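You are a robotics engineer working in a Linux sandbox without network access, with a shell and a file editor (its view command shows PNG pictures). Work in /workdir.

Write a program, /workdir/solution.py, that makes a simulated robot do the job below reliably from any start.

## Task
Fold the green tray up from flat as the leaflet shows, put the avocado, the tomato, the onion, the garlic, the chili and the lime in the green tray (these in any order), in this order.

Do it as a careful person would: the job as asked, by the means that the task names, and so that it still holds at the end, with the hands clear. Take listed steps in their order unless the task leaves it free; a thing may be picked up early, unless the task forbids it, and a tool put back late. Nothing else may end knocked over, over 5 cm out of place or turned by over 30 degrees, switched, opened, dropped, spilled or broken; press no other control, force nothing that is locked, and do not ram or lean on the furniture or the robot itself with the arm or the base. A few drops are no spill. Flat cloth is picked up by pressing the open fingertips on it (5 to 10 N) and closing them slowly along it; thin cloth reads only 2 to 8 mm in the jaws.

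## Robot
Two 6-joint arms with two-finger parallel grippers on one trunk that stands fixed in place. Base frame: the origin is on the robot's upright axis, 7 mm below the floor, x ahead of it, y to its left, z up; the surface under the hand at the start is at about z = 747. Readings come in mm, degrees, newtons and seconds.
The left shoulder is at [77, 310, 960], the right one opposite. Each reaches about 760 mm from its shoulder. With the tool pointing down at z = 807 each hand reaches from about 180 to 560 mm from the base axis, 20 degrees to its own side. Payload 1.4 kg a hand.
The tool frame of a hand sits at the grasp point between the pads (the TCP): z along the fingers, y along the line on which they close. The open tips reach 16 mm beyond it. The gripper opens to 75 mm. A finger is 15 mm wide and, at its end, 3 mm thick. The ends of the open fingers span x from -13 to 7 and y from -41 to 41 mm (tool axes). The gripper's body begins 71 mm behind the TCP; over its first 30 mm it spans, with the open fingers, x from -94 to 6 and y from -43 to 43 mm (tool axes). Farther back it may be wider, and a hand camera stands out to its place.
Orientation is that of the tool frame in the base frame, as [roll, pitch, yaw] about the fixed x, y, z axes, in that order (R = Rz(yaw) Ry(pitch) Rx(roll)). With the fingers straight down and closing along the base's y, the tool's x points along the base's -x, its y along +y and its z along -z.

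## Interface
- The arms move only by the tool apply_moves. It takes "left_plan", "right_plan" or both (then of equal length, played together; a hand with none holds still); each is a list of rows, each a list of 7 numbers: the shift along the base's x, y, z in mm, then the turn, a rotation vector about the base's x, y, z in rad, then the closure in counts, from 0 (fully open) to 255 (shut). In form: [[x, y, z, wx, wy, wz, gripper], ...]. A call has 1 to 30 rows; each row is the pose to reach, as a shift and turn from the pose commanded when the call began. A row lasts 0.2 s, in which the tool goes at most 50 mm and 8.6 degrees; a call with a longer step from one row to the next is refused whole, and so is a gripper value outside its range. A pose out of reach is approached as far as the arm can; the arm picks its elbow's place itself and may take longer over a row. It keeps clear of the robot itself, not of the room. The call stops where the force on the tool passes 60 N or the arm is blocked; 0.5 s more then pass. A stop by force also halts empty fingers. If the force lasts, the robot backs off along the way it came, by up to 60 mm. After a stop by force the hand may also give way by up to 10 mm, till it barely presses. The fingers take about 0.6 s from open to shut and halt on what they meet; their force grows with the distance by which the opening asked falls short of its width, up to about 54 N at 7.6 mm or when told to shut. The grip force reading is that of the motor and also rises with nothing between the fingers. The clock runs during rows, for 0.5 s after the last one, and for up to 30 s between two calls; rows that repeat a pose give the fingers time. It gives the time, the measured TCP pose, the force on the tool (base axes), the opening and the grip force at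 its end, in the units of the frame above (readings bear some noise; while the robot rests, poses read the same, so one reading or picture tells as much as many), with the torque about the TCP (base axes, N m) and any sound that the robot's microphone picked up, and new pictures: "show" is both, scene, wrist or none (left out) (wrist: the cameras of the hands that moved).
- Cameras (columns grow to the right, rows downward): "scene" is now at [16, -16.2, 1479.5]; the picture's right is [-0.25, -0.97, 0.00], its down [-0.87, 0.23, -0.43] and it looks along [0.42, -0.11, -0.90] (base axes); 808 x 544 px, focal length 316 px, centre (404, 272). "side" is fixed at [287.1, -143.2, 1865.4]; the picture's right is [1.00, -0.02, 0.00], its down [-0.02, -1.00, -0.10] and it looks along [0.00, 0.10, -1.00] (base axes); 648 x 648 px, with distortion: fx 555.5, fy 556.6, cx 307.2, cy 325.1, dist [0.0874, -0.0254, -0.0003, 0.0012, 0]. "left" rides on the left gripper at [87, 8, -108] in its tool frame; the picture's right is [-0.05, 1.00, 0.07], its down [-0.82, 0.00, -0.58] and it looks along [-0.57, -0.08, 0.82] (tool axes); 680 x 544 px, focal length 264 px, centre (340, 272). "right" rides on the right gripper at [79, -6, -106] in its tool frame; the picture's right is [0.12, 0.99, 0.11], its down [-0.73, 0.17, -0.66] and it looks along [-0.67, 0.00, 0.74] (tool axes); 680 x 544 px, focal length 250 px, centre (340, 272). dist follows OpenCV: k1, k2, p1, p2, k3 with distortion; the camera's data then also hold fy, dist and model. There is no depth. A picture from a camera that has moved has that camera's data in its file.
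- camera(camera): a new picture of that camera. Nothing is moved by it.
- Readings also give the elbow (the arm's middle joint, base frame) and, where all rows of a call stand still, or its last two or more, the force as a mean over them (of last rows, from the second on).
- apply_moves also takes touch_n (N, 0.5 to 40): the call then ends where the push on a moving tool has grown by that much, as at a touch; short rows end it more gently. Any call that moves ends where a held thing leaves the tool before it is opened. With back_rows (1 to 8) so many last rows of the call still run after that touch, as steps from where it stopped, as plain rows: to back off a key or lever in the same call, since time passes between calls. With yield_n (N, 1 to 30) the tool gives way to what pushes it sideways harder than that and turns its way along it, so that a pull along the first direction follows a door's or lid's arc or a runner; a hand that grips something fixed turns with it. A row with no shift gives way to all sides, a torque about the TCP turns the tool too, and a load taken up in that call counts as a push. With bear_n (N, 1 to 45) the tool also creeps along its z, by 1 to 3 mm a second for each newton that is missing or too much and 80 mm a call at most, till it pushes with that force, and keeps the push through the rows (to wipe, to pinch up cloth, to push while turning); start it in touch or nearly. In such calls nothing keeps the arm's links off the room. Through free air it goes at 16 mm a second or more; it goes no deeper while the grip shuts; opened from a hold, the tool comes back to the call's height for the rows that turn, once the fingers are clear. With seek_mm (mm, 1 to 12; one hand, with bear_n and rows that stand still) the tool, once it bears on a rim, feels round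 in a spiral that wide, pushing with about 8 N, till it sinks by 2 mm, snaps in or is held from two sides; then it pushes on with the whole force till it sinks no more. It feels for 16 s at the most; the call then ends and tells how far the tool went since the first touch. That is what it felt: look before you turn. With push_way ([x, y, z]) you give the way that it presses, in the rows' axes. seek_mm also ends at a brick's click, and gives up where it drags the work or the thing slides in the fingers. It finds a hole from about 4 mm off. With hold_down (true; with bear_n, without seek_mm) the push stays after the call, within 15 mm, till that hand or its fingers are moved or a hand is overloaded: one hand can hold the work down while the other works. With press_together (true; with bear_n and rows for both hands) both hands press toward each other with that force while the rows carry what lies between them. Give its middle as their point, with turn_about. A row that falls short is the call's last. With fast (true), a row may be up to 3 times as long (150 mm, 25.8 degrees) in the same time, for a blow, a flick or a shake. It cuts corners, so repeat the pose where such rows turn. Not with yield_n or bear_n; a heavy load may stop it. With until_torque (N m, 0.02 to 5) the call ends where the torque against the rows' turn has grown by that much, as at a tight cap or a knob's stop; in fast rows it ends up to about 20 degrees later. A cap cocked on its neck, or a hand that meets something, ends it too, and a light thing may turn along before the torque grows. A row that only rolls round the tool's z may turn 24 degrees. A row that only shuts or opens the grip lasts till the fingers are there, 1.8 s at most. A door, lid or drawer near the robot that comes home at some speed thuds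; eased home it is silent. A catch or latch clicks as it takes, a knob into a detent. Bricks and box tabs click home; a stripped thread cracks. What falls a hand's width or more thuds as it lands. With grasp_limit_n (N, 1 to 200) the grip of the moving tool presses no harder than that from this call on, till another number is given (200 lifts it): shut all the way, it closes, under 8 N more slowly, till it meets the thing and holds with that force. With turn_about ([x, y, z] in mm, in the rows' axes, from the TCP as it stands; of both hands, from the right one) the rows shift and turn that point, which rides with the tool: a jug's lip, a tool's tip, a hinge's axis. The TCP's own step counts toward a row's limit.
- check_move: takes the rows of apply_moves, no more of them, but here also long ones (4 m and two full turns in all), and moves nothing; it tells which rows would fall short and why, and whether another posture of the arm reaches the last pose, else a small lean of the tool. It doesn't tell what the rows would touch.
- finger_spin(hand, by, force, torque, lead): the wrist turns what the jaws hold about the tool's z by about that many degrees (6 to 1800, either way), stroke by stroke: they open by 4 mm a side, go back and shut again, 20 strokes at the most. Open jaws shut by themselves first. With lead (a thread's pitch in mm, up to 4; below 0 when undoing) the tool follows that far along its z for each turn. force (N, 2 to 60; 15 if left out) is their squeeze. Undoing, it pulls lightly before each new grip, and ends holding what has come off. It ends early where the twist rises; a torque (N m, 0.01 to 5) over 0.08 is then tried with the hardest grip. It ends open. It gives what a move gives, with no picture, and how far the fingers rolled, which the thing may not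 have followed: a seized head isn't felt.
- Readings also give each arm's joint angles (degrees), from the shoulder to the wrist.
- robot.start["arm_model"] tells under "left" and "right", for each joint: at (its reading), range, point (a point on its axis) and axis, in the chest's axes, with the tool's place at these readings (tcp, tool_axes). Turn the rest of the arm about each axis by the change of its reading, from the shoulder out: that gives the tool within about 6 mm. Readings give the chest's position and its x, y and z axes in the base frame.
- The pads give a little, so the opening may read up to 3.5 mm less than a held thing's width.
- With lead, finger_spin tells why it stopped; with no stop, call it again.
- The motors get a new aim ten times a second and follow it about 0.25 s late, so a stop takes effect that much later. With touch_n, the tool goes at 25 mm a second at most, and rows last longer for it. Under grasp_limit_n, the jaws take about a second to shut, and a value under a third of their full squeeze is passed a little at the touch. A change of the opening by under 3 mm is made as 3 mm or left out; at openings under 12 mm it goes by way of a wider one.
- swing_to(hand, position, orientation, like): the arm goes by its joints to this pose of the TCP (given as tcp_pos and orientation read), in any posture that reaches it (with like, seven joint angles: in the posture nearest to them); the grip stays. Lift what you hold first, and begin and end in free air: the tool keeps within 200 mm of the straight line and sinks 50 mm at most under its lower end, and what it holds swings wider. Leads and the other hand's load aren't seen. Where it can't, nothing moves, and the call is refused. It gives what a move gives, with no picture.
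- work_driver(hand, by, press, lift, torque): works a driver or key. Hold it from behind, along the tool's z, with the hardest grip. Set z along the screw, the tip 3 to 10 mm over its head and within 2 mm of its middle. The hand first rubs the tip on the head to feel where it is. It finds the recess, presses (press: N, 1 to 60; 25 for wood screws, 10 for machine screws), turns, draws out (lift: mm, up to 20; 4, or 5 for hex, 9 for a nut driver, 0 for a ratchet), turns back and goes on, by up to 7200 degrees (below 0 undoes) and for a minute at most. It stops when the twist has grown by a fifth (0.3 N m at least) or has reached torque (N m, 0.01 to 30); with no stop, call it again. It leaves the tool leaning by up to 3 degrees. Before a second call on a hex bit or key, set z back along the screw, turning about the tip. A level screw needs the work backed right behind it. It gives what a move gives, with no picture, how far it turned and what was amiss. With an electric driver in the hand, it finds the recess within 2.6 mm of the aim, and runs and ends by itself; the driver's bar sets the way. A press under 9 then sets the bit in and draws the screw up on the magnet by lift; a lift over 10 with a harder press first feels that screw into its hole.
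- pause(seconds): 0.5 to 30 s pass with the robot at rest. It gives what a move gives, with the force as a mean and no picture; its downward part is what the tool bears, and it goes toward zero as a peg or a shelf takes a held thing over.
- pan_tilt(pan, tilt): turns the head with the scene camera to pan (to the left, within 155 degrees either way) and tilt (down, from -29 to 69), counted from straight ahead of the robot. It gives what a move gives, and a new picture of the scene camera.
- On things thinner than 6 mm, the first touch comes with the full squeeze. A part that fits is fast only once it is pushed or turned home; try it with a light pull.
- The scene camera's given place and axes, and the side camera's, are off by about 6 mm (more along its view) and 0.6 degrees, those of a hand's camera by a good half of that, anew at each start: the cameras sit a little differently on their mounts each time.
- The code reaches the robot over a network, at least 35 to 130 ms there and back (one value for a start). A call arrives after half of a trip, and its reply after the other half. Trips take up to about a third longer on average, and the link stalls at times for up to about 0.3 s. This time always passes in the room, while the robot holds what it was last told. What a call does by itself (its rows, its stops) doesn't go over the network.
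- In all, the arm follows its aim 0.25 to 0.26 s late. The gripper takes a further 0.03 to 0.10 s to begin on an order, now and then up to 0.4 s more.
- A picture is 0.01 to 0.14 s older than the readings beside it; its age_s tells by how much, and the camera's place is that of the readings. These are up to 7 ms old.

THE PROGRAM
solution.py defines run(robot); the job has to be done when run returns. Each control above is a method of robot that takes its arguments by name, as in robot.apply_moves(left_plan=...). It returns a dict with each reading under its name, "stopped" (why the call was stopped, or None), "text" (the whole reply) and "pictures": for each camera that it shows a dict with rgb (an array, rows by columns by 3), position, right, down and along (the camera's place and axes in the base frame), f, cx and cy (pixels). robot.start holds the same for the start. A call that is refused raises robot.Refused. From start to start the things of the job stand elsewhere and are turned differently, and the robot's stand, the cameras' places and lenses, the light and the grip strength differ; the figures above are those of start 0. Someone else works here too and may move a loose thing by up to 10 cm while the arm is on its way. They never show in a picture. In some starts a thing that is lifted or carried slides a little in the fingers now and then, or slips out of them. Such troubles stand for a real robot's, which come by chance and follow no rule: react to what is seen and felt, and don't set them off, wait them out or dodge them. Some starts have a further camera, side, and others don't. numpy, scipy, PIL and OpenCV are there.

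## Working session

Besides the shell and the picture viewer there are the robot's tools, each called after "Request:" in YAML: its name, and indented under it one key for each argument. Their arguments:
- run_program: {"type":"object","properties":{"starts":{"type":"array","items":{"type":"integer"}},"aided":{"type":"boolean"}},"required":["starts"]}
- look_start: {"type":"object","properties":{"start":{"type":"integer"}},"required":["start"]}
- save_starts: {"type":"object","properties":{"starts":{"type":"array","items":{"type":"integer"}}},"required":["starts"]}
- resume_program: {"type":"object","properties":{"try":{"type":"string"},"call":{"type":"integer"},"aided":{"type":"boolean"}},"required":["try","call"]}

Start 0 reads:
time_s: 0.0
left_tcp_pos: [270.9, 444.4, 959.3]
left_orientation: [179.6, -0.1, -180.0]
left_wrist_force: [0.1, -0.2, 0.2]
left_moment: [0.01, 0.01, 0.02]
left_grip_width: 75.0
left_gripper_force: 0.1
left_joint angles: [-29.3, 4.6, 0.0, 104.5, 70.7, 90.4, -29.3]
left_elbow: [95.9, 320.0, 1222.9]
right_tcp_pos: [299.1, -147.5, 1006.3]
right_orientation: [179.9, -0.1, 180.0]
right_wrist_force: [-1.3, 0.0, 1.5]
right_moment: [-0.04, 0.02, -0.01]
right_grip_width: 75.0
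right_gripper_force: 0.3
right_joint angles: [28.3, 11.2, 0.0, 86.3, 82.5, 89.8, 28.2]
right_elbow: [122.9, -265.9, 1219.0]
chest position: [-0.1, -0.2, 959.9]
chest axes: [[1.0, -0.0005, 0.0], [0.0005, 1.0, 0.0], [0.0, 0.0, 1.0]]
head pan, tilt: [-14.6, 64.4]
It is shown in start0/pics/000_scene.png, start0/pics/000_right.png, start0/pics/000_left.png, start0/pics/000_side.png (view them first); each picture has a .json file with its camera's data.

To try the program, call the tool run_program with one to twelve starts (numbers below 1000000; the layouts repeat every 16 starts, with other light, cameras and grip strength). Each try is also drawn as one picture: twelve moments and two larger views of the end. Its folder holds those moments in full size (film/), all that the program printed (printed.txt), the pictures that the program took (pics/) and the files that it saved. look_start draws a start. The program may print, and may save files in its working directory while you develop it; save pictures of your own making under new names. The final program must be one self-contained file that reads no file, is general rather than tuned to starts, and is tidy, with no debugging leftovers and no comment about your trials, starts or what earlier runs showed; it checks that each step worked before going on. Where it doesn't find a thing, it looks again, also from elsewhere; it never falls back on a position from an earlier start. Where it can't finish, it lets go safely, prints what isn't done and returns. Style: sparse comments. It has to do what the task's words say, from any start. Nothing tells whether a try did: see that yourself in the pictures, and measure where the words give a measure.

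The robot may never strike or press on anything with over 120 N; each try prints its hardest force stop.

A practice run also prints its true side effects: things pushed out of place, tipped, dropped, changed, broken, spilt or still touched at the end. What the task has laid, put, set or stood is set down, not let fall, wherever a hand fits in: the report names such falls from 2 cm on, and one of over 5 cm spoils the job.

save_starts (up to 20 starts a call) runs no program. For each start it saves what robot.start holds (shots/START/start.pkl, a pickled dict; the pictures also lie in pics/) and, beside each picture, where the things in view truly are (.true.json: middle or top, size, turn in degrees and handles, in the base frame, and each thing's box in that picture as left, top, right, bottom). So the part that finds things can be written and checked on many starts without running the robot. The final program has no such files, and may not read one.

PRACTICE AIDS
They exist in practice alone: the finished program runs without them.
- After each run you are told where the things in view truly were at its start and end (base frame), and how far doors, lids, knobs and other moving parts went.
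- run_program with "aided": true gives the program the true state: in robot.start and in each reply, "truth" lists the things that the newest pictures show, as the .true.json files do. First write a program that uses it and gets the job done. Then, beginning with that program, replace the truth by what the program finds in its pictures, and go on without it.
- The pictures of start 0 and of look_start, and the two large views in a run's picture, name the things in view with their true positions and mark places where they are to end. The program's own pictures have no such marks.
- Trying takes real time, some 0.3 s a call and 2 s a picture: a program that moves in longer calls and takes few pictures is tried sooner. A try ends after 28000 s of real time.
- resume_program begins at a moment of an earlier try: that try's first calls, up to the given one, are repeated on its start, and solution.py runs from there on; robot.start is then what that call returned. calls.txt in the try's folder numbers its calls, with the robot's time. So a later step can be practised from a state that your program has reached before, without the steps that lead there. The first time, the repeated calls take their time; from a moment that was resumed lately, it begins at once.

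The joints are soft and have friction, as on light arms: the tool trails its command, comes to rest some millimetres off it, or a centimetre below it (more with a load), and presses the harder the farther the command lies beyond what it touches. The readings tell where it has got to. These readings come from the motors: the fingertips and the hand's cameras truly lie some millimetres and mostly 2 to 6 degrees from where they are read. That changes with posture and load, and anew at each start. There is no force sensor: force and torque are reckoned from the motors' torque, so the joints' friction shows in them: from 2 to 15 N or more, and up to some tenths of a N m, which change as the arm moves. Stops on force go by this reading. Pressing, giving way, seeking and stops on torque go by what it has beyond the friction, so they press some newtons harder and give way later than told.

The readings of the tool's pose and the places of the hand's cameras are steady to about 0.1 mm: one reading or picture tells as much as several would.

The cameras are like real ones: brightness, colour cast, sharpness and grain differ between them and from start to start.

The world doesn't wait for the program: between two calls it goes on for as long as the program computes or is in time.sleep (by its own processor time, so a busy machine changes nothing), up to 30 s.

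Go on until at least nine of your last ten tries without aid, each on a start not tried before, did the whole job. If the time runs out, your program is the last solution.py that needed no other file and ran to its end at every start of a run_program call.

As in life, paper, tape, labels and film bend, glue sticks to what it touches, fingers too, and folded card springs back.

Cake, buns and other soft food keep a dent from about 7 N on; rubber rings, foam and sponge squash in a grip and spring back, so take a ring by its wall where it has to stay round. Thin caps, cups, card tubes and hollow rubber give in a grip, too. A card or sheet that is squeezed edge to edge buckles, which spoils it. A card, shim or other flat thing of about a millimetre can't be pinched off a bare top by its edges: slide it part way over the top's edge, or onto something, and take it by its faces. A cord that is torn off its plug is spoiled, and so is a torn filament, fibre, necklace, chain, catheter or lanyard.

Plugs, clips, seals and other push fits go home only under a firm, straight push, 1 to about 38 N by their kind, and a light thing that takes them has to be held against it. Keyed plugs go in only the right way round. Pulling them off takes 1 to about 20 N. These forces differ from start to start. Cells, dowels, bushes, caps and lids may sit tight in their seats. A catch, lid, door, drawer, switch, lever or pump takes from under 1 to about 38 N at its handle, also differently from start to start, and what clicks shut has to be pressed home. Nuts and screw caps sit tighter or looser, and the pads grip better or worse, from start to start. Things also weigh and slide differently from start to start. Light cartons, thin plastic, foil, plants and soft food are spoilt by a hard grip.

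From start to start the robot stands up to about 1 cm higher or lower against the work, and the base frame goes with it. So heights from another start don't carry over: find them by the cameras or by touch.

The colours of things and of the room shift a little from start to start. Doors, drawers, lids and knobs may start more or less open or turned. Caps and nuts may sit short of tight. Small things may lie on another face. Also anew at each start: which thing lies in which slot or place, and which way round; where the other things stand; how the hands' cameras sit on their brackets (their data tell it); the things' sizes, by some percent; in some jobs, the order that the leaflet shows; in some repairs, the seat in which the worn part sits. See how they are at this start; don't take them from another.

```bash
cd /workdir && ls -laR . | head -50 && for f in start0/pics/*.json; do echo $f; cat $f; echo; done; nproc; free -g; python3 -c "import cv2, scipy, numpy; print(cv2.__version__, scipy.__version__, numpy.__version__)"; pip list 2>/dev/null
```

```text
.:
total 16
drwxr-xr-x  4 agent agent 4096 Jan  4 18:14 .
drwxr-xr-x 22 root  root  4096 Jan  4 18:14 ..
drwxr-xr-x  2 agent agent 4096 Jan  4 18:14 pics
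drwxr-xr-x  3 agent agent 4096 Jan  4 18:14 start0

./pics:
total 8
drwxr-xr-x 2 agent agent 4096 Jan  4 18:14 .
drwxr-xr-x 4 agent agent 4096 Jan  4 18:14 ..

./start0:
total 12
drwxr-xr-x 3 agent agent 4096 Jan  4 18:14 .
drwxr-xr-x 4 agent agent 4096 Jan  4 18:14 ..
drwxr-xr-x 2 agent agent 4096 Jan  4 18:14 pics

./start0/pics:
total 1972
drwxr-xr-x 2 agent agent   4096 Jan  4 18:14 .
drwxr-xr-x 3 agent agent   4096 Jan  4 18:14 ..
-rw-r--r-- 1 agent agent    198 Jan  1  1970 000_left.json
-rw-r--r-- 1 agent agent 546857 Jan  1  1970 000_left.png
-rw-r--r-- 1 agent agent    197 Jan  1  1970 000_right.json
-rw-r--r-- 1 agent agent 418267 Jan  1  1970 000_right.png
-rw-r--r-- 1 agent agent    196 Jan  1  1970 000_scene.json
-rw-r--r-- 1 agent agent 506454 Jan  1  1970 000_scene.png
-rw-r--r-- 1 agent agent    276 Jan  1  1970 000_side.json
-rw-r--r-- 1 agent agent 512606 Jan  1  1970 000_side.png
start0/pics/000_left.json
{"position": [184.5, 451.5, 1068.8], "right": [0.0463, 0.9971, -0.0595], "down": [0.8193, -0.0038, 0.5734], "along": [0.5715, -0.0754, -0.8172], "f": 264.3, "cx": 340.0, "cy": 272.0, "age_s": 0.084}
start0/pics/000_right.json
{"position": [220.6, -152.6, 1112.8], "right": [-0.1236, 0.9863, -0.1089], "down": [0.7311, 0.1647, 0.6621], "along": [0.671, 0.0022, -0.7414], "f": 249.9, "cx": 340.0, "cy": 272.0, "age_s": 0.087}
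start0/pics/000_scene.json
{"position": [16.0, -16.2, 1479.5], "right": [-0.2528, -0.9675, 0.0], "down": [-0.8722, 0.2279, -0.4328], "along": [0.4187, -0.1094, -0.9015], "f": 316.2, "cx": 404.0, "cy": 272.0, "age_s": 0.069}
start0/pics/000_side.json
{"position": [287.1, -143.2, 1865.4], "right": [0.9999, -0.0169, 0.0], "down": [-0.0168, -0.9953, -0.0957], "along": [0.0016, 0.0957, -0.9954], "f": 555.5, "cx": 307.2, "cy": 325.1, "fy": 556.6, "dist": [0.0874, -0.0254, -0.0003, 0.0012, 0], "model": "radial", "age_s": 0.096}
2
               total        used        free      shared  buff/cache   available
Mem:               3           0           3           0           0           3
Swap:              0           0           0
4.12.0 1.16.1 2.3.5
```

View /workdir/start0/pics/000_scene.png

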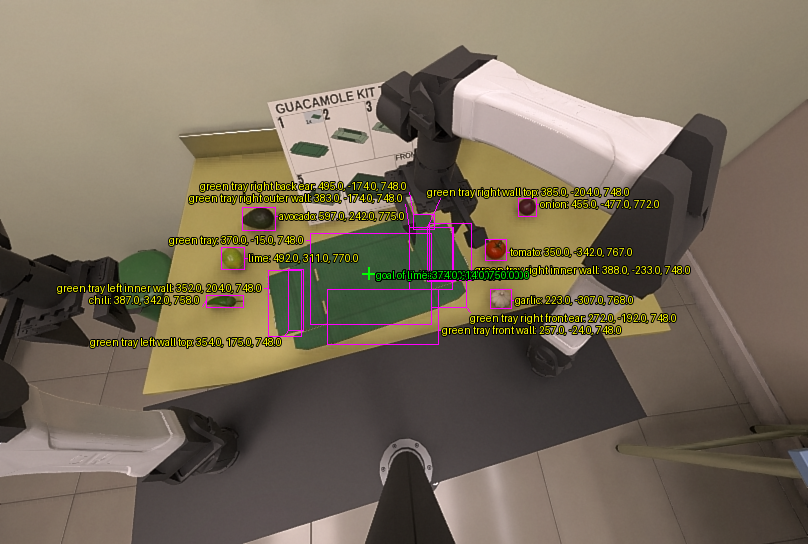

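View /workdir/start0/pics/000_right.png

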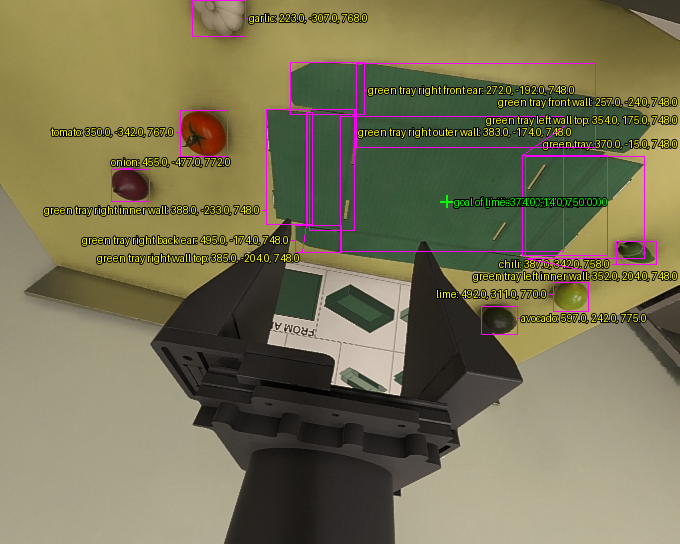

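View /workdir/start0/pics/000_left.png

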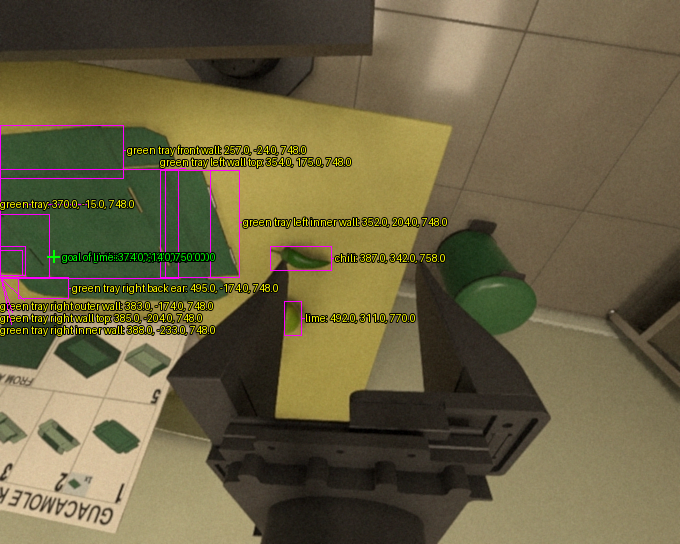

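View /workdir/start0/pics/000_side.png

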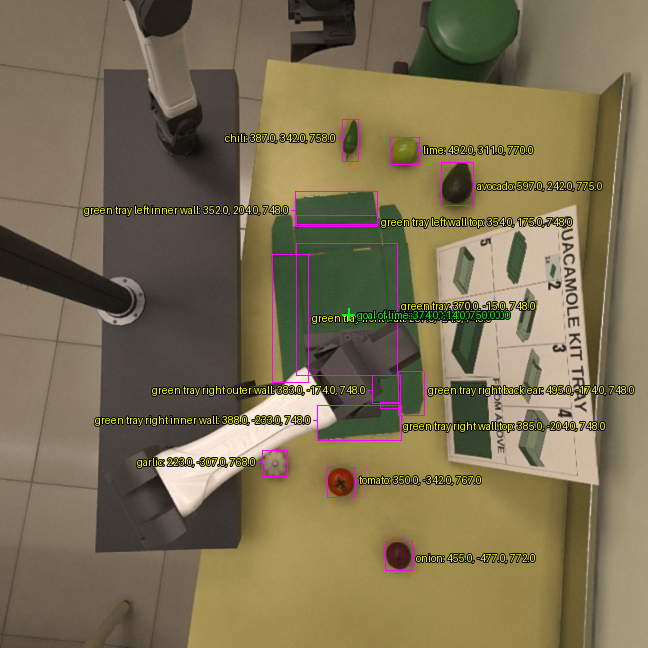

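Request:
save_starts:
  starts: [0,1,2,3,4,5,6,7,8,9,10,11,12,13,14,15]

```text
shots/0: start.pkl, pics/000_scene.true.json, pics/000_right.true.json, pics/000_left.true.json, pics/000_side.true.json
shots/1: start.pkl, pics/000_scene.true.json, pics/000_right.true.json, pics/000_left.true.json, pics/000_side.true.json
shots/2: start.pkl, pics/000_scene.true.json, pics/000_right.true.json, pics/000_left.true.json, pics/000_side.true.json
shots/3: start.pkl, pics/000_scene.true.json, pics/000_right.true.json, pics/000_left.true.json, pics/000_side.true.json
shots/4: start.pkl, pics/000_scene.true.json, pics/000_right.true.json, pics/000_left.true.json, pics/000_side.true.json
shots/5: start.pkl, pics/000_scene.true.json, pics/000_right.true.json, pics/000_left.true.json, pics/000_side.true.json
shots/6: start.pkl, pics/000_scene.true.json, pics/000_right.true.json, pics/000_left.true.json, pics/000_side.true.json
shots/7: start.pkl, pics/000_scene.true.json, pics/000_right.true.json, pics/000_left.true.json, pics/000_side.true.json
shots/8: start.pkl, pics/000_scene.true.json, pics/000_right.true.json, pics/000_left.true.json, pics/000_side.true.json
shots/9: start.pkl, pics/000_scene.true.json, pics/000_right.true.json, pics/000_left.true.json, pics/000_side.true.json
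shots/10: start.pkl, pics/000_scene.true.json, pics/000_right.true.json, pics/000_left.true.json, pics/000_side.true.json
shots/11: start.pkl, pics/000_scene.true.json, pics/000_right.true.json, pics/000_left.true.json, pics/000_side.true.json
shots/12: start.pkl, pics/000_scene.true.json, pics/000_right.true.json, pics/000_left.true.json, pics/000_side.true.json
shots/13: start.pkl, pics/000_scene.true.json, pics/000_right.true.json, pics/000_left.true.json, pics/000_side.true.json
shots/14: start.pkl, pics/000_scene.true.json, pics/000_right.true.json, pics/000_left.true.json, pics/000_side.true.json
shots/15: start.pkl, pics/000_scene.true.json, pics/000_right.true.json, pics/000_left.true.json, pics/000_side.true.json
```

```bash
cd /workdir && ls -R shots/0; cat shots/0/pics/000_side.true.json; echo; python3 -c "
import pickle, numpy as np
s=pickle.load(open('shots/0/start.pkl','rb'))
for k,v in s.items():
    if k=='pictures':
        for c,p in v.items(): print(c,{a:(b.shape if hasattr(b,'shape') else b) for a,b in p.items()})
    else: print(k,':',v)
"
```

```text
shots/0:
pics
start.pkl

shots/0/pics:
000_left.json
000_left.png
000_left.true.json
000_right.json
000_right.png
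000_right.true.json
000_scene.json
000_scene.png
000_scene.true.json
000_side.json
000_side.png
000_side.true.json
{"time_s": 0.0, "things": [{"name": "green tray", "centre": [370.0, -15.0, 748.0], "size": [266.0, 173.0, 3.0], "yaw": -85.0, "tilt": 0, "foot_top_z": [747.0, 750.0], "box": [296, 243, 397, 375]}, {"name": "avocado", "centre": [597.0, 242.0, 775.0], "size": [92.0, 58.0, 55.0], "yaw": 74.0, "tilt": 0, "foot_top_z": [747.0, 802.0], "box": [441, 162, 473, 205]}, {"name": "green tray inside", "top": [374.0, -14.0, 750.0], "size": [222.0, 146.0], "yaw": -85.0}, {"name": "tomato", "centre": [350.0, -342.0, 767.0], "size": [52.0, 53.0, 41.0], "yaw": -90.0, "tilt": 0, "foot_top_z": [747.0, 788.0], "box": [327, 467, 355, 497]}, {"name": "onion", "centre": [455.0, -477.0, 772.0], "size": [48.0, 48.0, 50.0], "yaw": -125.0, "tilt": 0, "foot_top_z": [747.0, 797.0], "box": [385, 541, 412, 570]}, {"name": "garlic", "centre": [223.0, -307.0, 768.0], "size": [48.0, 48.0, 43.0], "yaw": -151.0, "tilt": 0, "foot_top_z": [747.0, 790.0], "box": [262, 450, 287, 476]}, {"name": "chili", "centre": [387.0, 342.0, 758.0], "size": [90.0, 29.0, 22.0], "yaw": -102.0, "tilt": 0, "foot_top_z": [747.0, 769.0], "box": [342, 119, 358, 161]}, {"name": "lime", "centre": [492.0, 311.0, 770.0], "size": [57.0, 48.0, 46.0], "yaw": 25.0, "tilt": 0, "foot_top_z": [747.0, 793.0], "box": [390, 137, 419, 164]}, {"name": "green tray right front ear", "centre": [272.0, -192.0, 748.0], "handles": [[279.0, -227.0, 748.0]], "moves": "turns", "axis": [-1.0, -0.08, 0.0], "pivot": [267.0, -153.0, 748.0], "now": 0.0, "shut_open": [90.0, 0.0]}, {"name": "green tray right outer wall", "centre": [383.0, -174.0, 748.0], "moves": "turns", "axis": [-1.0, -0.08, 0.0], "pivot": [381.0, -148.0, 748.0], "now": 0.0, "shut_open":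 [90.0, 0.0], "box": [372, 375, 400, 403]}, {"name": "green tray right wall top", "centre": [385.0, -204.0, 748.0], "moves": "turns", "axis": [-1.0, -0.08, 0.0], "pivot": [385.0, -200.0, 748.0], "now": 0.0, "shut_open": [90.0, 0.0], "box": [380, 402, 399, 408]}, {"name": "green tray front wall", "centre": [257.0, -24.0, 748.0], "moves": "turns", "axis": [-0.08, 1.0, 0.0], "pivot": [283.0, -22.0, 748.0], "now": 0.0, "shut_open": [90.0, 0.0], "box": [272, 254, 308, 382]}, {"name": "green tray right inner wall", "centre": [388.0, -233.0, 748.0], "handles": [[389.0, -251.0, 748.0]], "moves": "turns", "axis": [-1.0, -0.08, 0.0], "pivot": [385.0, -207.0, 748.0], "now": 0.0, "shut_open": [90.0, 0.0], "box": [317, 405, 401, 440]}, {"name": "green tray left inner wall", "centre": [352.0, 204.0, 748.0], "handles": [[350.0, 222.0, 748.0]], "moves": "turns", "axis": [1.0, 0.08, 0.0], "pivot": [354.0, 178.0, 748.0], "now": 0.0, "shut_open": [90.0, 0.0], "box": [295, 191, 377, 224]}, {"name": "green tray right back ear", "centre": [495.0, -174.0, 748.0], "handles": [[494.0, -210.0, 748.0]], "moves": "turns", "axis": [-1.0, -0.08, 0.0], "pivot": [494.0, -135.0, 748.0], "now": 0.0, "shut_open": [90.0, 0.0], "box": [398, 371, 424, 415]}, {"name": "green tray left wall top", "centre": [354.0, 175.0, 748.0], "moves": "turns", "axis": [1.0, 0.08, 0.0], "pivot": [354.0, 171.0, 748.0], "now": 0.0, "shut_open": [90.0, 0.0], "box": [296, 215, 377, 226]}]}
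stopped : None
text : time_s: 0.0
left_tcp_pos: [270.9, 444.4, 959.3]
left_orientation: [179.6, -0.1, -180.0]
left_wrist_force: [0.1, -0.2, 0.2]
left_moment: [0.01, 0.01, 0.02]
left_grip_width: 75.0
left_gripper_force: 0.1
left_joint angles: [-29.3, 4.6, 0.0, 104.5, 70.7, 90.4, -29.3]
left_elbow: [95.9, 320.0, 1222.9]
right_tcp_pos: [299.1, -147.5, 1006.3]
right_orientation: [179.9, -0.1, 180.0]
right_wrist_force: [-1.3, 0.0, 1.5]
right_moment: [-0.04, 0.02, -0.01]
right_grip_width: 75.0
right_gripper_force: 0.3
right_joint angles: [28.3, 11.2, 0.0, 86.3, 82.5, 89.8, 28.2]
right_elbow: [122.9, -265.9, 1219.0]
chest position: [-0.1, -0.2, 959.9]
chest axes: [[1.0, -0.0005, 0.0], [0.0005, 1.0, 0.0], [0.0, 0.0, 1.0]]
head pan, tilt: [-14.6, 64.4]
time_s : 0.0
left_tcp_pos : [270.9, 444.4, 959.3]
left_orientation : [179.6, -0.1, -180.0]
left_wrist_force : [0.1, -0.2, 0.2]
left_moment : [0.01, 0.01, 0.02]
left_grip_width : 75.0
left_gripper_force : 0.1
left_joint angles : [-29.3, 4.6, 0.0, 104.5, 70.7, 90.4, -29.3]
left_elbow : [95.9, 320.0, 1222.9]
right_tcp_pos : [299.1, -147.5, 1006.3]
right_orientation : [179.9, -0.1, 180.0]
right_wrist_force : [-1.3, 0.0, 1.5]
right_moment : [-0.04, 0.02, -0.01]
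right_grip_width : 75.0
right_gripper_force : 0.3
right_joint angles : [28.3, 11.2, 0.0, 86.3, 82.5, 89.8, 28.2]
right_elbow : [122.9, -265.9, 1219.0]
chest position : [-0.1, -0.2, 959.9]
chest axes : [[1.0, -0.0005, 0.0], [0.0005, 1.0, 0.0], [0.0, 0.0, 1.0]]
head pan, tilt : [-14.6, 64.4]
scene {'position': (3,), 'right': (3,), 'down': (3,), 'along': (3,), 'f': 316.2, 'cx': 404.0, 'cy': 272.0, 'age_s': 0.069, 'rgb': (544, 808, 3)}
right {'position': (3,), 'right': (3,), 'down': (3,), 'along': (3,), 'f': 249.9, 'cx': 340.0, 'cy': 272.0, 'age_s': 0.087, 'rgb': (544, 680, 3)}
left {'position': (3,), 'right': (3,), 'down': (3,), 'along': (3,), 'f': 264.3, 'cx': 340.0, 'cy': 272.0, 'age_s': 0.084, 'rgb': (544, 680, 3)}
side {'position': (3,), 'right': (3,), 'down': (3,), 'along': (3,), 'f': 555.5, 'cx': 307.2, 'cy': 325.1, 'fy': 556.6, 'dist': (5,), 'model': 'radial', 'age_s': 0.096, 'rgb': (648, 648, 3)}
arm_model : {'left': {'at': [-29.33, 4.6, 0.0, 104.53, 70.75, 90.43, -29.26], 'range': [[-148.0, 173.0], [-88.0, 118.0], [0.0, 0.0], [2.0, 175.0], [-88.0, 88.0], [2.0, 178.0], [-118.0, 118.0]], 'point': [[60.0, 300.0, -40.9], [77.4, 309.8, 0.0], [77.4, 309.8, 0.0], [95.9, 320.2, 263.1], [314.9, 443.2, 239.5], [349.4, 462.6, 165.6], [314.9, 443.5, 130.2]], 'axis': [[0.0, 0.0, -1.0], [-0.4898, 0.8718, 0.0], [0.0, 0.0, 0.0], [-0.4898, 0.8718, 0.0], [-0.4898, 0.8718, 0.0], [0.8718, 0.4898, 0.0021], [0.0018, -0.0075, 1.0]], 'slides': [False, False, False, False, False, False, False], 'tcp': [270.7, 444.5, -0.7], 'tool_axes': [[-1.0, -0.0012, 0.0018], [-0.0012, 1.0, 0.0075], [-0.0018, 0.0075, -1.0]]}, 'right': {'at': [28.26, 11.24, 0.0, 86.28, 82.53, 89.85, 28.19], 'range': [[-148.0, 173.0], [-88.0, 118.0], [0.0, 0.0], [2.0, 175.0], [-88.0, 88.0], [2.0, 178.0], [-118.0, 118.0]],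 'point': [[60.0, -300.0, -40.9], [77.6, -290.5, 0.0], [77.6, -290.5, 0.0], [122.9, -266.1, 258.9], [343.8, -147.4, 286.4], [378.5, -128.8, 212.4], [343.7, -147.4, 177.1]], 'axis': [[0.0, 0.0, 1.0], [-0.4735, 0.8808, 0.0], [0.0, 0.0, 0.0], [-0.4735, 0.8808, 0.0], [-0.4735, 0.8808, 0.0], [-0.8808, -0.4735, 0.0008], [-0.002, 0.002, -1.0]], 'slides': [False, False, False, False, False, False, False], 'tcp': [299.4, -147.2, 46.2], 'tool_axes': [[-1.0, -0.0012, 0.002], [-0.0012, 1.0, 0.002], [-0.002, 0.002, -1.0]]}}
```

```bash
cd /workdir && mkdir -p view && python3 -c "
import pickle, numpy as np, cv2
ims=[]
for i in range(16):
    s=pickle.load(open(f'shots/{i}/start.pkl','rb'))
    im=s['pictures']['scene']['rgb'][40:440,100:700].copy()
    cv2.putText(im,str(i),(10,30),0,1,(255,0,0),2)
    ims.append(im)
    print(i,s['left_tcp_pos'],s['right_tcp_pos'],s['head pan, tilt'] if 'head pan, tilt' in s else '', s['pictures']['scene']['position'], s['pictures']['scene']['f'], list(s['pictures']))
for k in range(2):
    g=np.vstack([np.hstack(ims[k*8+r*2:k*8+r*2+2]) for r in range(4)])
    cv2.imwrite(f'view/all{k}.png',g[:,:,::-1])
"
```

```text
0 [270.9, 444.4, 959.3] [299.1, -147.5, 1006.3] [-14.6, 64.4] [  16.   -16.2 1479.5] 316.2 ['scene', 'right', 'left', 'side']
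1 [273.7, 449.5, 954.9] [309.4, -541.9, 955.5] [-4.4, 50.9] [  33.6   -6.2 1496.3] 409.4 ['scene', 'right', 'left', 'side']
2 [329.7, 216.8, 979.2] [375.3, -449.3, 939.0] [13.1, 64.6] [  16.    14.4 1479. ] 389.7 ['scene', 'right', 'left', 'side']
3 [320.3, 91.3, 958.7] [325.4, -223.2, 995.5] [-2.2, 59.9] [  23.6   -2.7 1484.6] 321.3 ['scene', 'right', 'left', 'side']
4 [202.4, 519.8, 956.4] [272.1, -19.7, 956.5] [14.1, 60.9] [  20.3   16.7 1483.3] 368.2 ['scene', 'right', 'left', 'side']
5 [318.8, 235.5, 950.1] [281.2, -431.1, 981.2] [8.3, 56.2] [  27.3   10.7 1489.3] 386.4 ['scene', 'right', 'left', 'side']
6 [366.2, 147.6, 945.8] [325.9, -524.8, 945.8] [4.2, 59.4] [  24.1    5.2 1485.2] 338.0 ['scene', 'right', 'left', 'side']
7 [273.5, 442.7, 978.3] [303.9, -137.6, 987.2] [-13.4, 48.8] [  33.7  -19.1 1499.2] 314.4 ['scene', 'right', 'left', 'side']
8 [294.9, 157.5, 1010.9] [352.7, -177.0, 961.0] [-1.9, 59.5] [  24.1   -2.4 1485. ] 334.0 ['scene', 'right', 'left', 'side']
9 [318.3, 539.1, 948.9] [313.5, -117.7, 976.8] [7.7, 58.3] [  25.     9.5 1486.6] 380.4 ['scene', 'right', 'left', 'side']
10 [239.1, 485.1, 1004.6] [277.8, -434.8, 958.8] [14.8, 52.1] [  30.    20.  1494.7] 375.6 ['scene', 'right', 'left', 'side']
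11 [382.7, 434.4, 946.8] [315.2, -237.2, 1005.9] [-9.1, 58.1] [  24.9  -11.3 1486.8] 329.1 ['scene', 'right', 'left', 'side']
12 [331.2, 523.9, 949.9] [255.1, -99.2, 1010.2] [-14.4, 61.2] [  19.9  -16.9 1483. ] 306.9 ['scene', 'right', 'left', 'side']
13 [255.5, 467.6, 996.6] [265.9, -455.9, 971.7] [9.7, 58.3] [  24.6   12.1 1486.6] 362.2 ['scene', 'right', 'left', 'side']
14 [331.8, 280.4, 951.6] [304.2, -383.5, 948.8] [17.6, 60.1] [  20.3   21.1 1484.4] 409.2 ['scene', 'right', 'left', 'side']
15 [232.5, 497.4, 997.6] [285.7, -428.0, 956.9] [15.6, 54.0] [  27.7   20.6 1492.1] 315.6 ['scene', 'right', 'left', 'side']
```

View /workdir/view/all0.png

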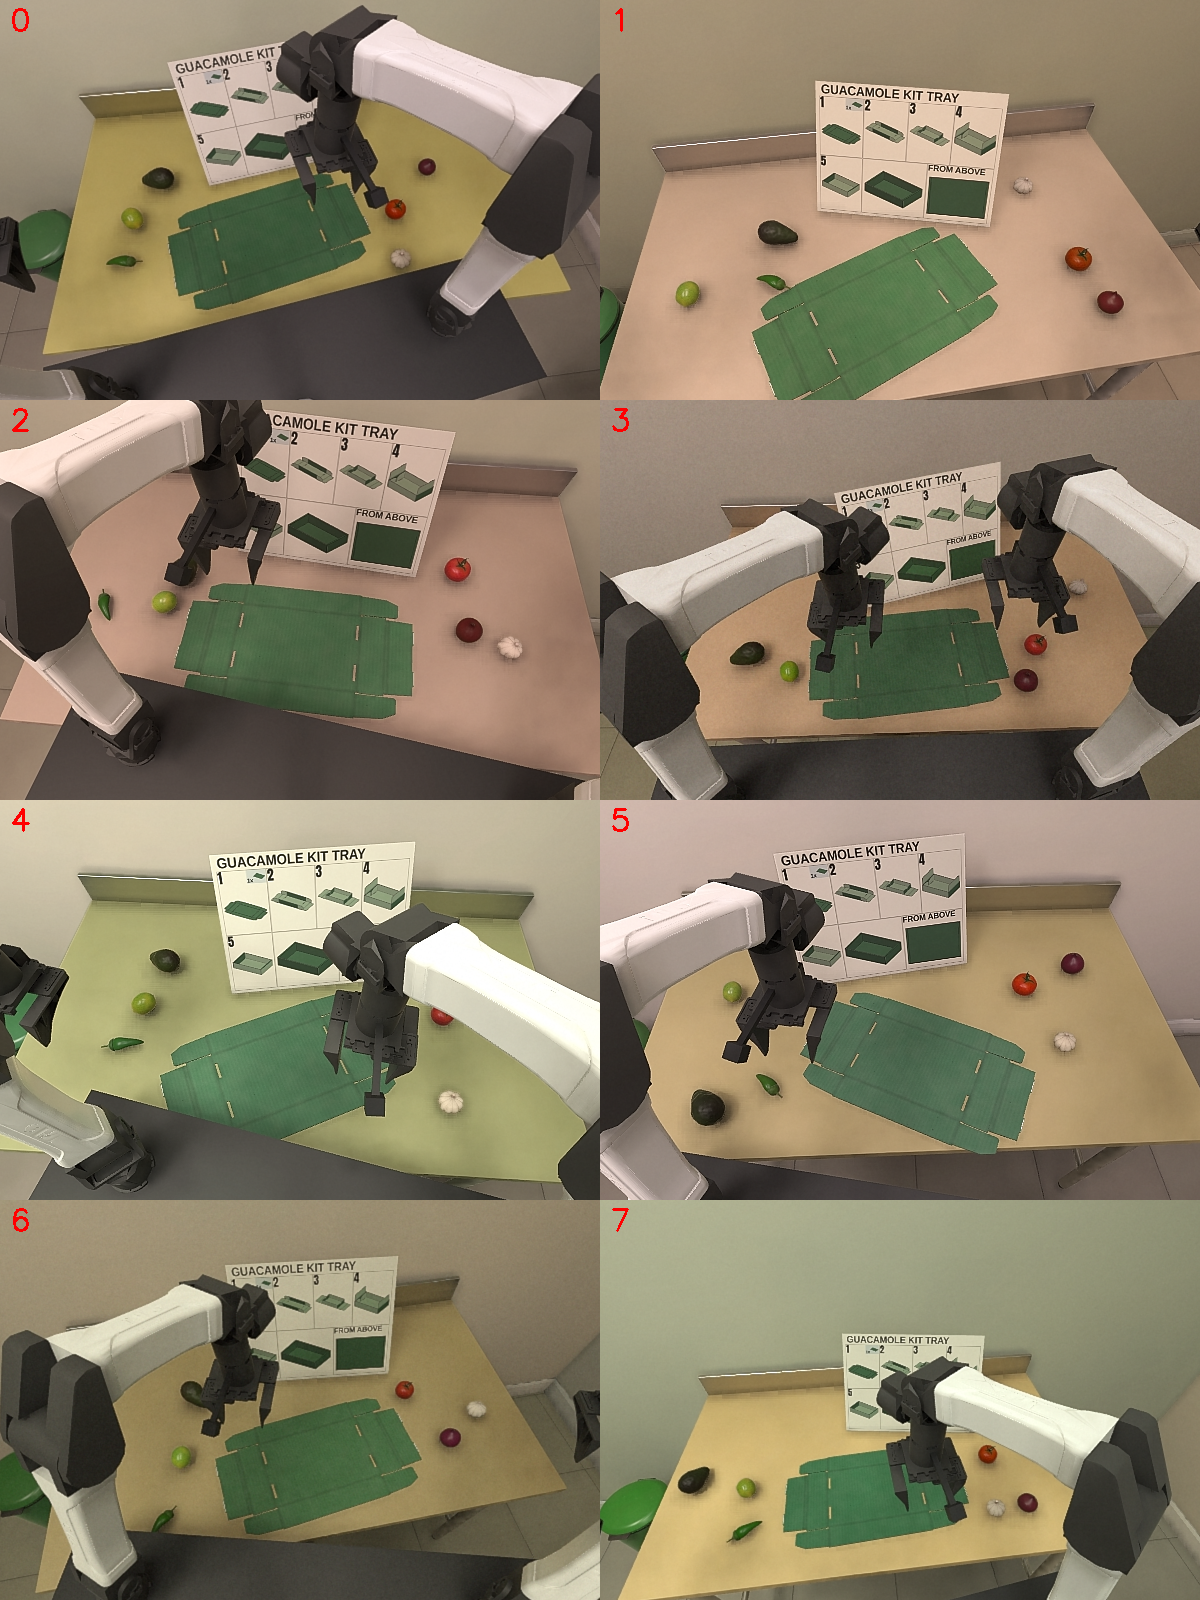

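View /workdir/view/all1.png

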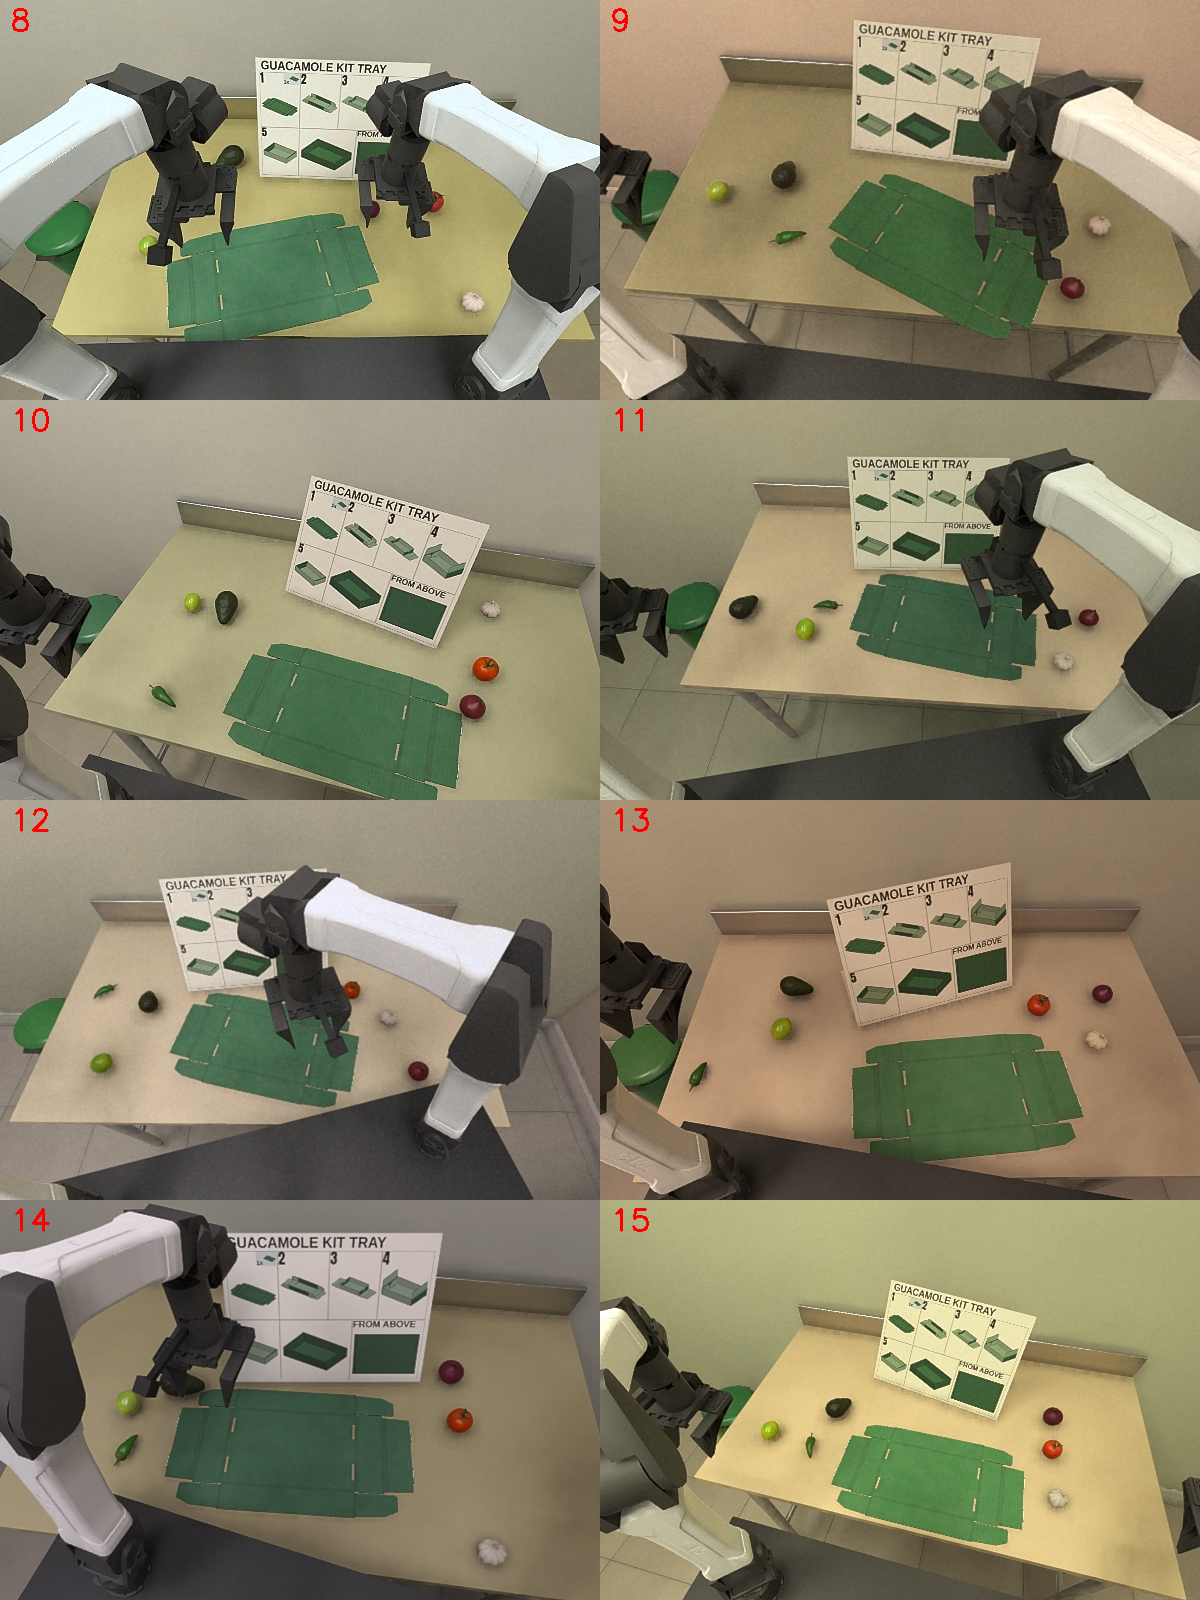

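```bash
cd /workdir && python3 -c "
import json,glob
for i in range(16):
    d={}
    for f in glob.glob(f'shots/{i}/pics/*.true.json'):
        for t in json.load(open(f))['things']: d[t['name']]=t
    print('---',i)
    for n in ['green tray','green tray inside','avocado','tomato','onion','garlic','chili','lime']:
        t=d.get(n)
        if t: print('  ',n,t.get('centre',t.get('top')),t['size'],t['yaw'],t.get('tilt'),t.get('foot_top_z'))
    print('   others',[n for n in d if n not in ['green tray','green tray inside','avocado','tomato','onion','garlic','chili','lime'] and not n.startswith('green tray')])
"
```

```text
--- 0
   green tray [370.0, -15.0, 748.0] [266.0, 173.0, 3.0] -85.0 0 [747.0, 750.0]
   green tray inside [374.0, -14.0, 750.0] [222.0, 146.0] -85.0 None None
   avocado [597.0, 242.0, 775.0] [92.0, 58.0, 55.0] 74.0 0 [747.0, 802.0]
   tomato [350.0, -342.0, 767.0] [52.0, 53.0, 41.0] -90.0 0 [747.0, 788.0]
   onion [455.0, -477.0, 772.0] [48.0, 48.0, 50.0] -125.0 0 [747.0, 797.0]
   garlic [223.0, -307.0, 768.0] [48.0, 48.0, 43.0] -151.0 0 [747.0, 790.0]
   chili [387.0, 342.0, 758.0] [90.0, 29.0, 22.0] -102.0 0 [747.0, 769.0]
   lime [492.0, 311.0, 770.0] [57.0, 48.0, 46.0] 25.0 0 [747.0, 793.0]
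   others []
--- 1
   green tray [446.0, 11.0, 746.0] [266.0, 173.0, 3.0] -64.0 0 [744.0, 747.0]
   green tray inside [450.0, 13.0, 747.0] [222.0, 146.0] -64.0 None None
   avocado [643.0, 235.0, 771.0] [89.0, 57.0, 53.0] -98.0 0 [744.0, 798.0]
   tomato [520.0, -429.0, 763.0] [55.0, 55.0, 38.0] -92.0 0 [744.0, 782.0]
   onion [410.0, -456.0, 769.0] [48.0, 49.0, 51.0] 20.0 0 [744.0, 795.0]
   garlic [759.0, -372.0, 766.0] [48.0, 48.0, 43.0] -17.0 0 [744.0, 787.0]
   chili [523.0, 235.0, 755.0] [86.0, 27.0, 21.0] -115.0 0 [744.0, 765.0]
   lime [500.0, 404.0, 765.0] [52.0, 44.0, 42.0] -1.0 0 [744.0, 786.0]
   others []
--- 2
   green tray [333.0, 113.0, 732.0] [266.0, 173.0, 3.0] -84.0 0 [730.0, 733.0]
   green tray inside [337.0, 114.0, 733.0] [222.0, 146.0] -84.0 None None
   avocado [451.0, 402.0, 758.0] [93.0, 59.0, 56.0] -3.0 0 [730.0, 786.0]
   tomato [592.0, -202.0, 750.0] [56.0, 56.0, 40.0] -70.0 0 [730.0, 770.0]
   onion [442.0, -235.0, 758.0] [53.0, 54.0, 55.0] 167.0 0 [730.0, 786.0]
   garlic [426.0, -323.0, 752.0] [48.0, 48.0, 43.0] -28.0 0 [730.0, 773.0]
   chili [333.0, 551.0, 741.0] [84.0, 27.0, 21.0] 34.0 0 [730.0, 751.0]
   lime [361.0, 417.0, 753.0] [55.0, 46.0, 45.0] -49.0 0 [730.0, 775.0]
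   others []
--- 3
   green tray [382.0, -29.0, 746.0] [266.0, 173.0, 3.0] 94.0 0 [745.0, 748.0]
   green tray inside [378.0, -29.0, 748.0] [222.0, 146.0] 94.0 None None
   avocado [399.0, 370.0, 772.0] [89.0, 57.0, 54.0] 105.0 0 [745.0, 798.0]
   tomato [398.0, -356.0, 766.0] [54.0, 54.0, 42.0] -92.0 0 [745.0, 787.0]
   onion [302.0, -308.0, 774.0] [55.0, 56.0, 58.0] 109.0 0 [745.0, 802.0]
   garlic [579.0, -528.0, 766.0] [48.0, 48.0, 43.0] 151.0 0 [745.0, 788.0]
   chili [569.0, 189.0, 754.0] [80.0, 25.0, 20.0] -22.0 0 [745.0, 764.0]
   lime [351.0, 259.0, 766.0] [52.0, 44.0, 42.0] 17.0 0 [745.0, 787.0]
   others []
--- 4
   green tray [331.0, 140.0, 746.0] [266.0, 173.0, 3.0] -53.0 0 [745.0, 748.0]
   green tray inside [335.0, 142.0, 748.0] [222.0, 146.0] -53.0 None None
   avocado [529.0, 498.0, 771.0] [88.0, 56.0, 53.0] 78.0 0 [745.0, 798.0]
   tomato [549.0, -182.0, 764.0] [52.0, 52.0, 38.0] -92.0 0 [745.0, 783.0]
   onion [644.0, -305.0, 772.0] [51.0, 52.0, 53.0] 61.0 0 [745.0, 798.0]
   garlic [343.0, -215.0, 766.0] [48.0, 48.0, 43.0] -149.0 0 [745.0, 788.0]
   chili [297.0, 494.0, 756.0] [89.0, 28.0, 22.0] 114.0 0 [745.0, 767.0]
   lime [399.0, 489.0, 768.0] [56.0, 47.0, 45.0] -35.0 0 [745.0, 790.0]
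   others []
--- 5
   green tray [444.0, 46.0, 738.0] [266.0, 173.0, 3.0] 75.0 0 [737.0, 740.0]
   green tray inside [440.0, 47.0, 740.0] [222.0, 146.0] 75.0 None None
   avocado [274.0, 443.0, 765.0] [93.0, 59.0, 56.0] 54.0 0 [737.0, 793.0]
   tomato [691.0, -188.0, 757.0] [58.0, 58.0, 39.0] -44.0 0 [737.0, 776.0]
   onion [778.0, -310.0, 765.0] [55.0, 55.0, 57.0] 145.0 0 [737.0, 794.0]
   garlic [543.0, -276.0, 759.0] [48.0, 48.0, 43.0] -124.0 0 [737.0, 780.0]
   chili [344.0, 343.0, 748.0] [85.0, 27.0, 21.0] -121.0 0 [737.0, 758.0]
   lime [560.0, 506.0, 758.0] [51.0, 43.0, 42.0] 15.0 0 [737.0, 779.0]
   others []
--- 6
   green tray [393.0, -8.0, 735.0] [266.0, 173.0, 3.0] -68.0 0 [734.0, 737.0]
   green tray inside [397.0, -6.0, 737.0] [222.0, 146.0] -68.0 None None
   avocado [553.0, 333.0, 761.0] [90.0, 57.0, 54.0] -124.0 0 [734.0, 788.0]
   tomato [610.0, -233.0, 754.0] [50.0, 50.0, 39.0] -93.0 0 [734.0, 773.0]
   onion [467.0, -336.0, 760.0] [50.0, 51.0, 52.0] 80.0 0 [734.0, 786.0]
   garlic [562.0, -420.0, 755.0] [48.0, 48.0, 43.0] -166.0 0 [734.0, 777.0]
   chili [215.0, 333.0, 744.0] [84.0, 27.0, 21.0] -28.0 0 [734.0, 755.0]
   lime [367.0, 326.0, 756.0] [54.0, 45.0, 44.0] 6.0 0 [734.0, 778.0]
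   others []
--- 7
   green tray [497.0, -57.0, 742.0] [266.0, 173.0, 3.0] -93.0 0 [740.0, 743.0]
   green tray inside [501.0, -58.0, 743.0] [222.0, 146.0] -93.0 None None
   avocado [633.0, 425.0, 768.0] [93.0, 59.0, 56.0] -23.0 0 [740.0, 796.0]
   tomato [533.0, -403.0, 761.0] [56.0, 56.0, 42.0] -107.0 0 [740.0, 783.0]
   onion [358.0, -442.0, 767.0] [52.0, 53.0, 54.0] -68.0 0 [740.0, 795.0]
   garlic [367.0, -357.0, 762.0] [48.0, 48.0, 43.0] -166.0 0 [740.0, 783.0]
   chili [453.0, 284.0, 751.0] [89.0, 28.0, 22.0] 117.0 0 [740.0, 762.0]
   lime [572.0, 285.0, 763.0] [55.0, 46.0, 45.0] 24.0 0 [740.0, 785.0]
   others []
--- 8
   green tray [345.0, 58.0, 749.0] [266.0, 173.0, 3.0] -78.0 0 [748.0, 751.0]
   green tray inside [349.0, 59.0, 751.0] [222.0, 146.0] -78.0 None None
   avocado [688.0, 188.0, 776.0] [95.0, 60.0, 57.0] 128.0 0 [748.0, 805.0]
   tomato [532.0, -367.0, 770.0] [55.0, 55.0, 44.0] -120.0 0 [748.0, 792.0]
   onion [513.0, -198.0, 773.0] [48.0, 49.0, 50.0] 95.0 0 [748.0, 798.0]
   garlic [257.0, -401.0, 769.0] [48.0, 48.0, 43.0] 173.0 0 [748.0, 791.0]
   chili [561.0, 274.0, 759.0] [87.0, 28.0, 22.0] -8.0 0 [748.0, 769.0]
   lime [413.0, 361.0, 769.0] [51.0, 43.0, 41.0] 1.0 0 [748.0, 789.0]
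   others []
--- 9
   green tray [453.0, -19.0, 737.0] [266.0, 173.0, 3.0] 67.0 0 [736.0, 739.0]
   green tray inside [449.0, -17.0, 739.0] [222.0, 146.0] 67.0 None None
   avocado [601.0, 372.0, 764.0] [93.0, 59.0, 56.0] 5.0 0 [736.0, 791.0]
   tomato [575.0, -273.0, 756.0] [58.0, 58.0, 39.0] -47.0 0 [736.0, 775.0]
   onion [377.0, -303.0, 761.0] [47.0, 48.0, 50.0] -3.0 0 [736.0, 785.0]
   garlic [545.0, -384.0, 757.0] [48.0, 48.0, 43.0] -143.0 0 [736.0, 779.0]
   chili [432.0, 322.0, 746.0] [86.0, 27.0, 21.0] 115.0 0 [736.0, 757.0]
   lime [529.0, 518.0, 758.0] [54.0, 45.0, 44.0] -32.0 0 [736.0, 780.0]
   others []
--- 10
   green tray [402.0, 30.0, 750.0] [266.0, 173.0, 3.0] 86.0 0 [748.0, 751.0]
   green tray inside [398.0, 30.0, 751.0] [222.0, 146.0] 86.0 None None
   avocado [606.0, 376.0, 776.0] [91.0, 58.0, 55.0] -167.0 0 [748.0, 803.0]
   tomato [584.0, -265.0, 771.0] [54.0, 55.0, 44.0] -143.0 0 [748.0, 793.0]
   onion [479.0, -236.0, 776.0] [53.0, 53.0, 55.0] -64.0 0 [748.0, 804.0]
   garlic [785.0, -288.0, 770.0] [48.0, 48.0, 43.0] -114.0 0 [748.0, 792.0]
   chili [340.0, 423.0, 759.0] [86.0, 27.0, 21.0] 67.0 0 [748.0, 770.0]
   lime [604.0, 471.0, 769.0] [51.0, 43.0, 41.0] 18.0 0 [748.0, 790.0]
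   others []
--- 11
   green tray [491.0, -193.0, 741.0] [266.0, 173.0, 3.0] -112.0 0 [740.0, 743.0]
   green tray inside [495.0, -195.0, 743.0] [222.0, 146.0] -112.0 None None
   avocado [617.0, 340.0, 766.0] [89.0, 56.0, 53.0] -32.0 0 [740.0, 793.0]
   tomato [658.0, -465.0, 759.0] [55.0, 55.0, 39.0] -143.0 0 [740.0, 779.0]
   onion [430.0, -574.0, 765.0] [49.0, 49.0, 51.0] -21.0 0 [740.0, 791.0]
   garlic [320.0, -458.0, 761.0] [48.0, 48.0, 43.0] -77.0 0 [740.0, 783.0]
   chili [595.0, 117.0, 750.0] [85.0, 27.0, 21.0] -97.0 0 [740.0, 761.0]
   lime [513.0, 175.0, 763.0] [58.0, 49.0, 47.0] -7.0 0 [740.0, 787.0]
   others []
--- 12
   green tray [407.0, -23.0, 739.0] [266.0, 173.0, 3.0] -117.0 0 [737.0, 740.0]
   green tray inside [410.0, -25.0, 740.0] [222.0, 146.0] -117.0 None None
   avocado [616.0, 276.0, 762.0] [82.0, 52.0, 49.0] 5.0 0 [737.0, 786.0]
   tomato [511.0, -301.0, 759.0] [51.0, 52.0, 44.0] -95.0 0 [737.0, 781.0]
   onion [229.0, -385.0, 764.0] [51.0, 52.0, 54.0] -151.0 0 [737.0, 791.0]
   garlic [401.0, -374.0, 759.0] [48.0, 48.0, 43.0] -16.0 0 [737.0, 780.0]
   chili [698.0, 406.0, 747.0] [78.0, 25.0, 19.0] -62.0 0 [737.0, 757.0]
   lime [447.0, 395.0, 759.0] [54.0, 45.0, 44.0] -55.0 0 [737.0, 781.0]
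   others []
--- 13
   green tray [356.0, -64.0, 733.0] [266.0, 173.0, 3.0] -75.0 0 [732.0, 735.0]
   green tray inside [360.0, -63.0, 735.0] [222.0, 146.0] -75.0 None None
   avocado [565.0, 387.0, 757.0] [83.0, 53.0, 50.0] -79.0 0 [732.0, 782.0]
   tomato [612.0, -229.0, 752.0] [55.0, 56.0, 41.0] -96.0 0 [732.0, 772.0]
   onion [676.0, -391.0, 757.0] [49.0, 49.0, 51.0] -106.0 0 [732.0, 782.0]
   garlic [535.0, -364.0, 753.0] [48.0, 48.0, 43.0] -22.0 0 [732.0, 775.0]
   chili [292.0, 532.0, 741.0] [77.0, 25.0, 19.0] 180.0 0 [732.0, 751.0]
   lime [435.0, 381.0, 755.0] [57.0, 47.0, 46.0] -15.0 0 [732.0, 777.0]
   others []
--- 14
   green tray [386.0, 158.0, 740.0] [266.0, 173.0, 3.0] -77.0 0 [739.0, 742.0]
   green tray inside [390.0, 159.0, 742.0] [222.0, 146.0] -77.0 None None
   avocado [454.0, 430.0, 767.0] [94.0, 60.0, 57.0] -67.0 0 [739.0, 795.0]
   tomato [542.0, -159.0, 759.0] [52.0, 52.0, 41.0] -47.0 0 [739.0, 779.0]
   onion [663.0, -125.0, 767.0] [55.0, 55.0, 57.0] -133.0 0 [739.0, 796.0]
   garlic [289.0, -248.0, 760.0] [48.0, 48.0, 43.0] -166.0 0 [739.0, 782.0]
   chili [280.0, 477.0, 749.0] [81.0, 26.0, 20.0] 175.0 0 [739.0, 759.0]
   lime [375.0, 521.0, 761.0] [55.0, 46.0, 45.0] 5.0 0 [739.0, 783.0]
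   others []
--- 15
   green tray [415.0, 62.0, 745.0] [266.0, 173.0, 3.0] -89.0 0 [744.0, 747.0]
   green tray inside [419.0, 62.0, 747.0] [222.0, 146.0] -89.0 None None
   avocado [569.0, 375.0, 771.0] [91.0, 58.0, 55.0] -21.0 0 [744.0, 799.0]
   tomato [578.0, -247.0, 766.0] [51.0, 51.0, 43.0] -123.0 0 [744.0, 787.0]
   onion [697.0, -250.0, 773.0] [55.0, 56.0, 57.0] 178.0 0 [744.0, 801.0]
   garlic [438.0, -262.0, 765.0] [48.0, 48.0, 43.0] 50.0 0 [744.0, 787.0]
   chili [428.0, 408.0, 754.0] [85.0, 27.0, 21.0] 21.0 0 [744.0, 765.0]
   lime [435.0, 533.0, 767.0] [57.0, 48.0, 46.0] 8.0 0 [744.0, 790.0]
   others []
```

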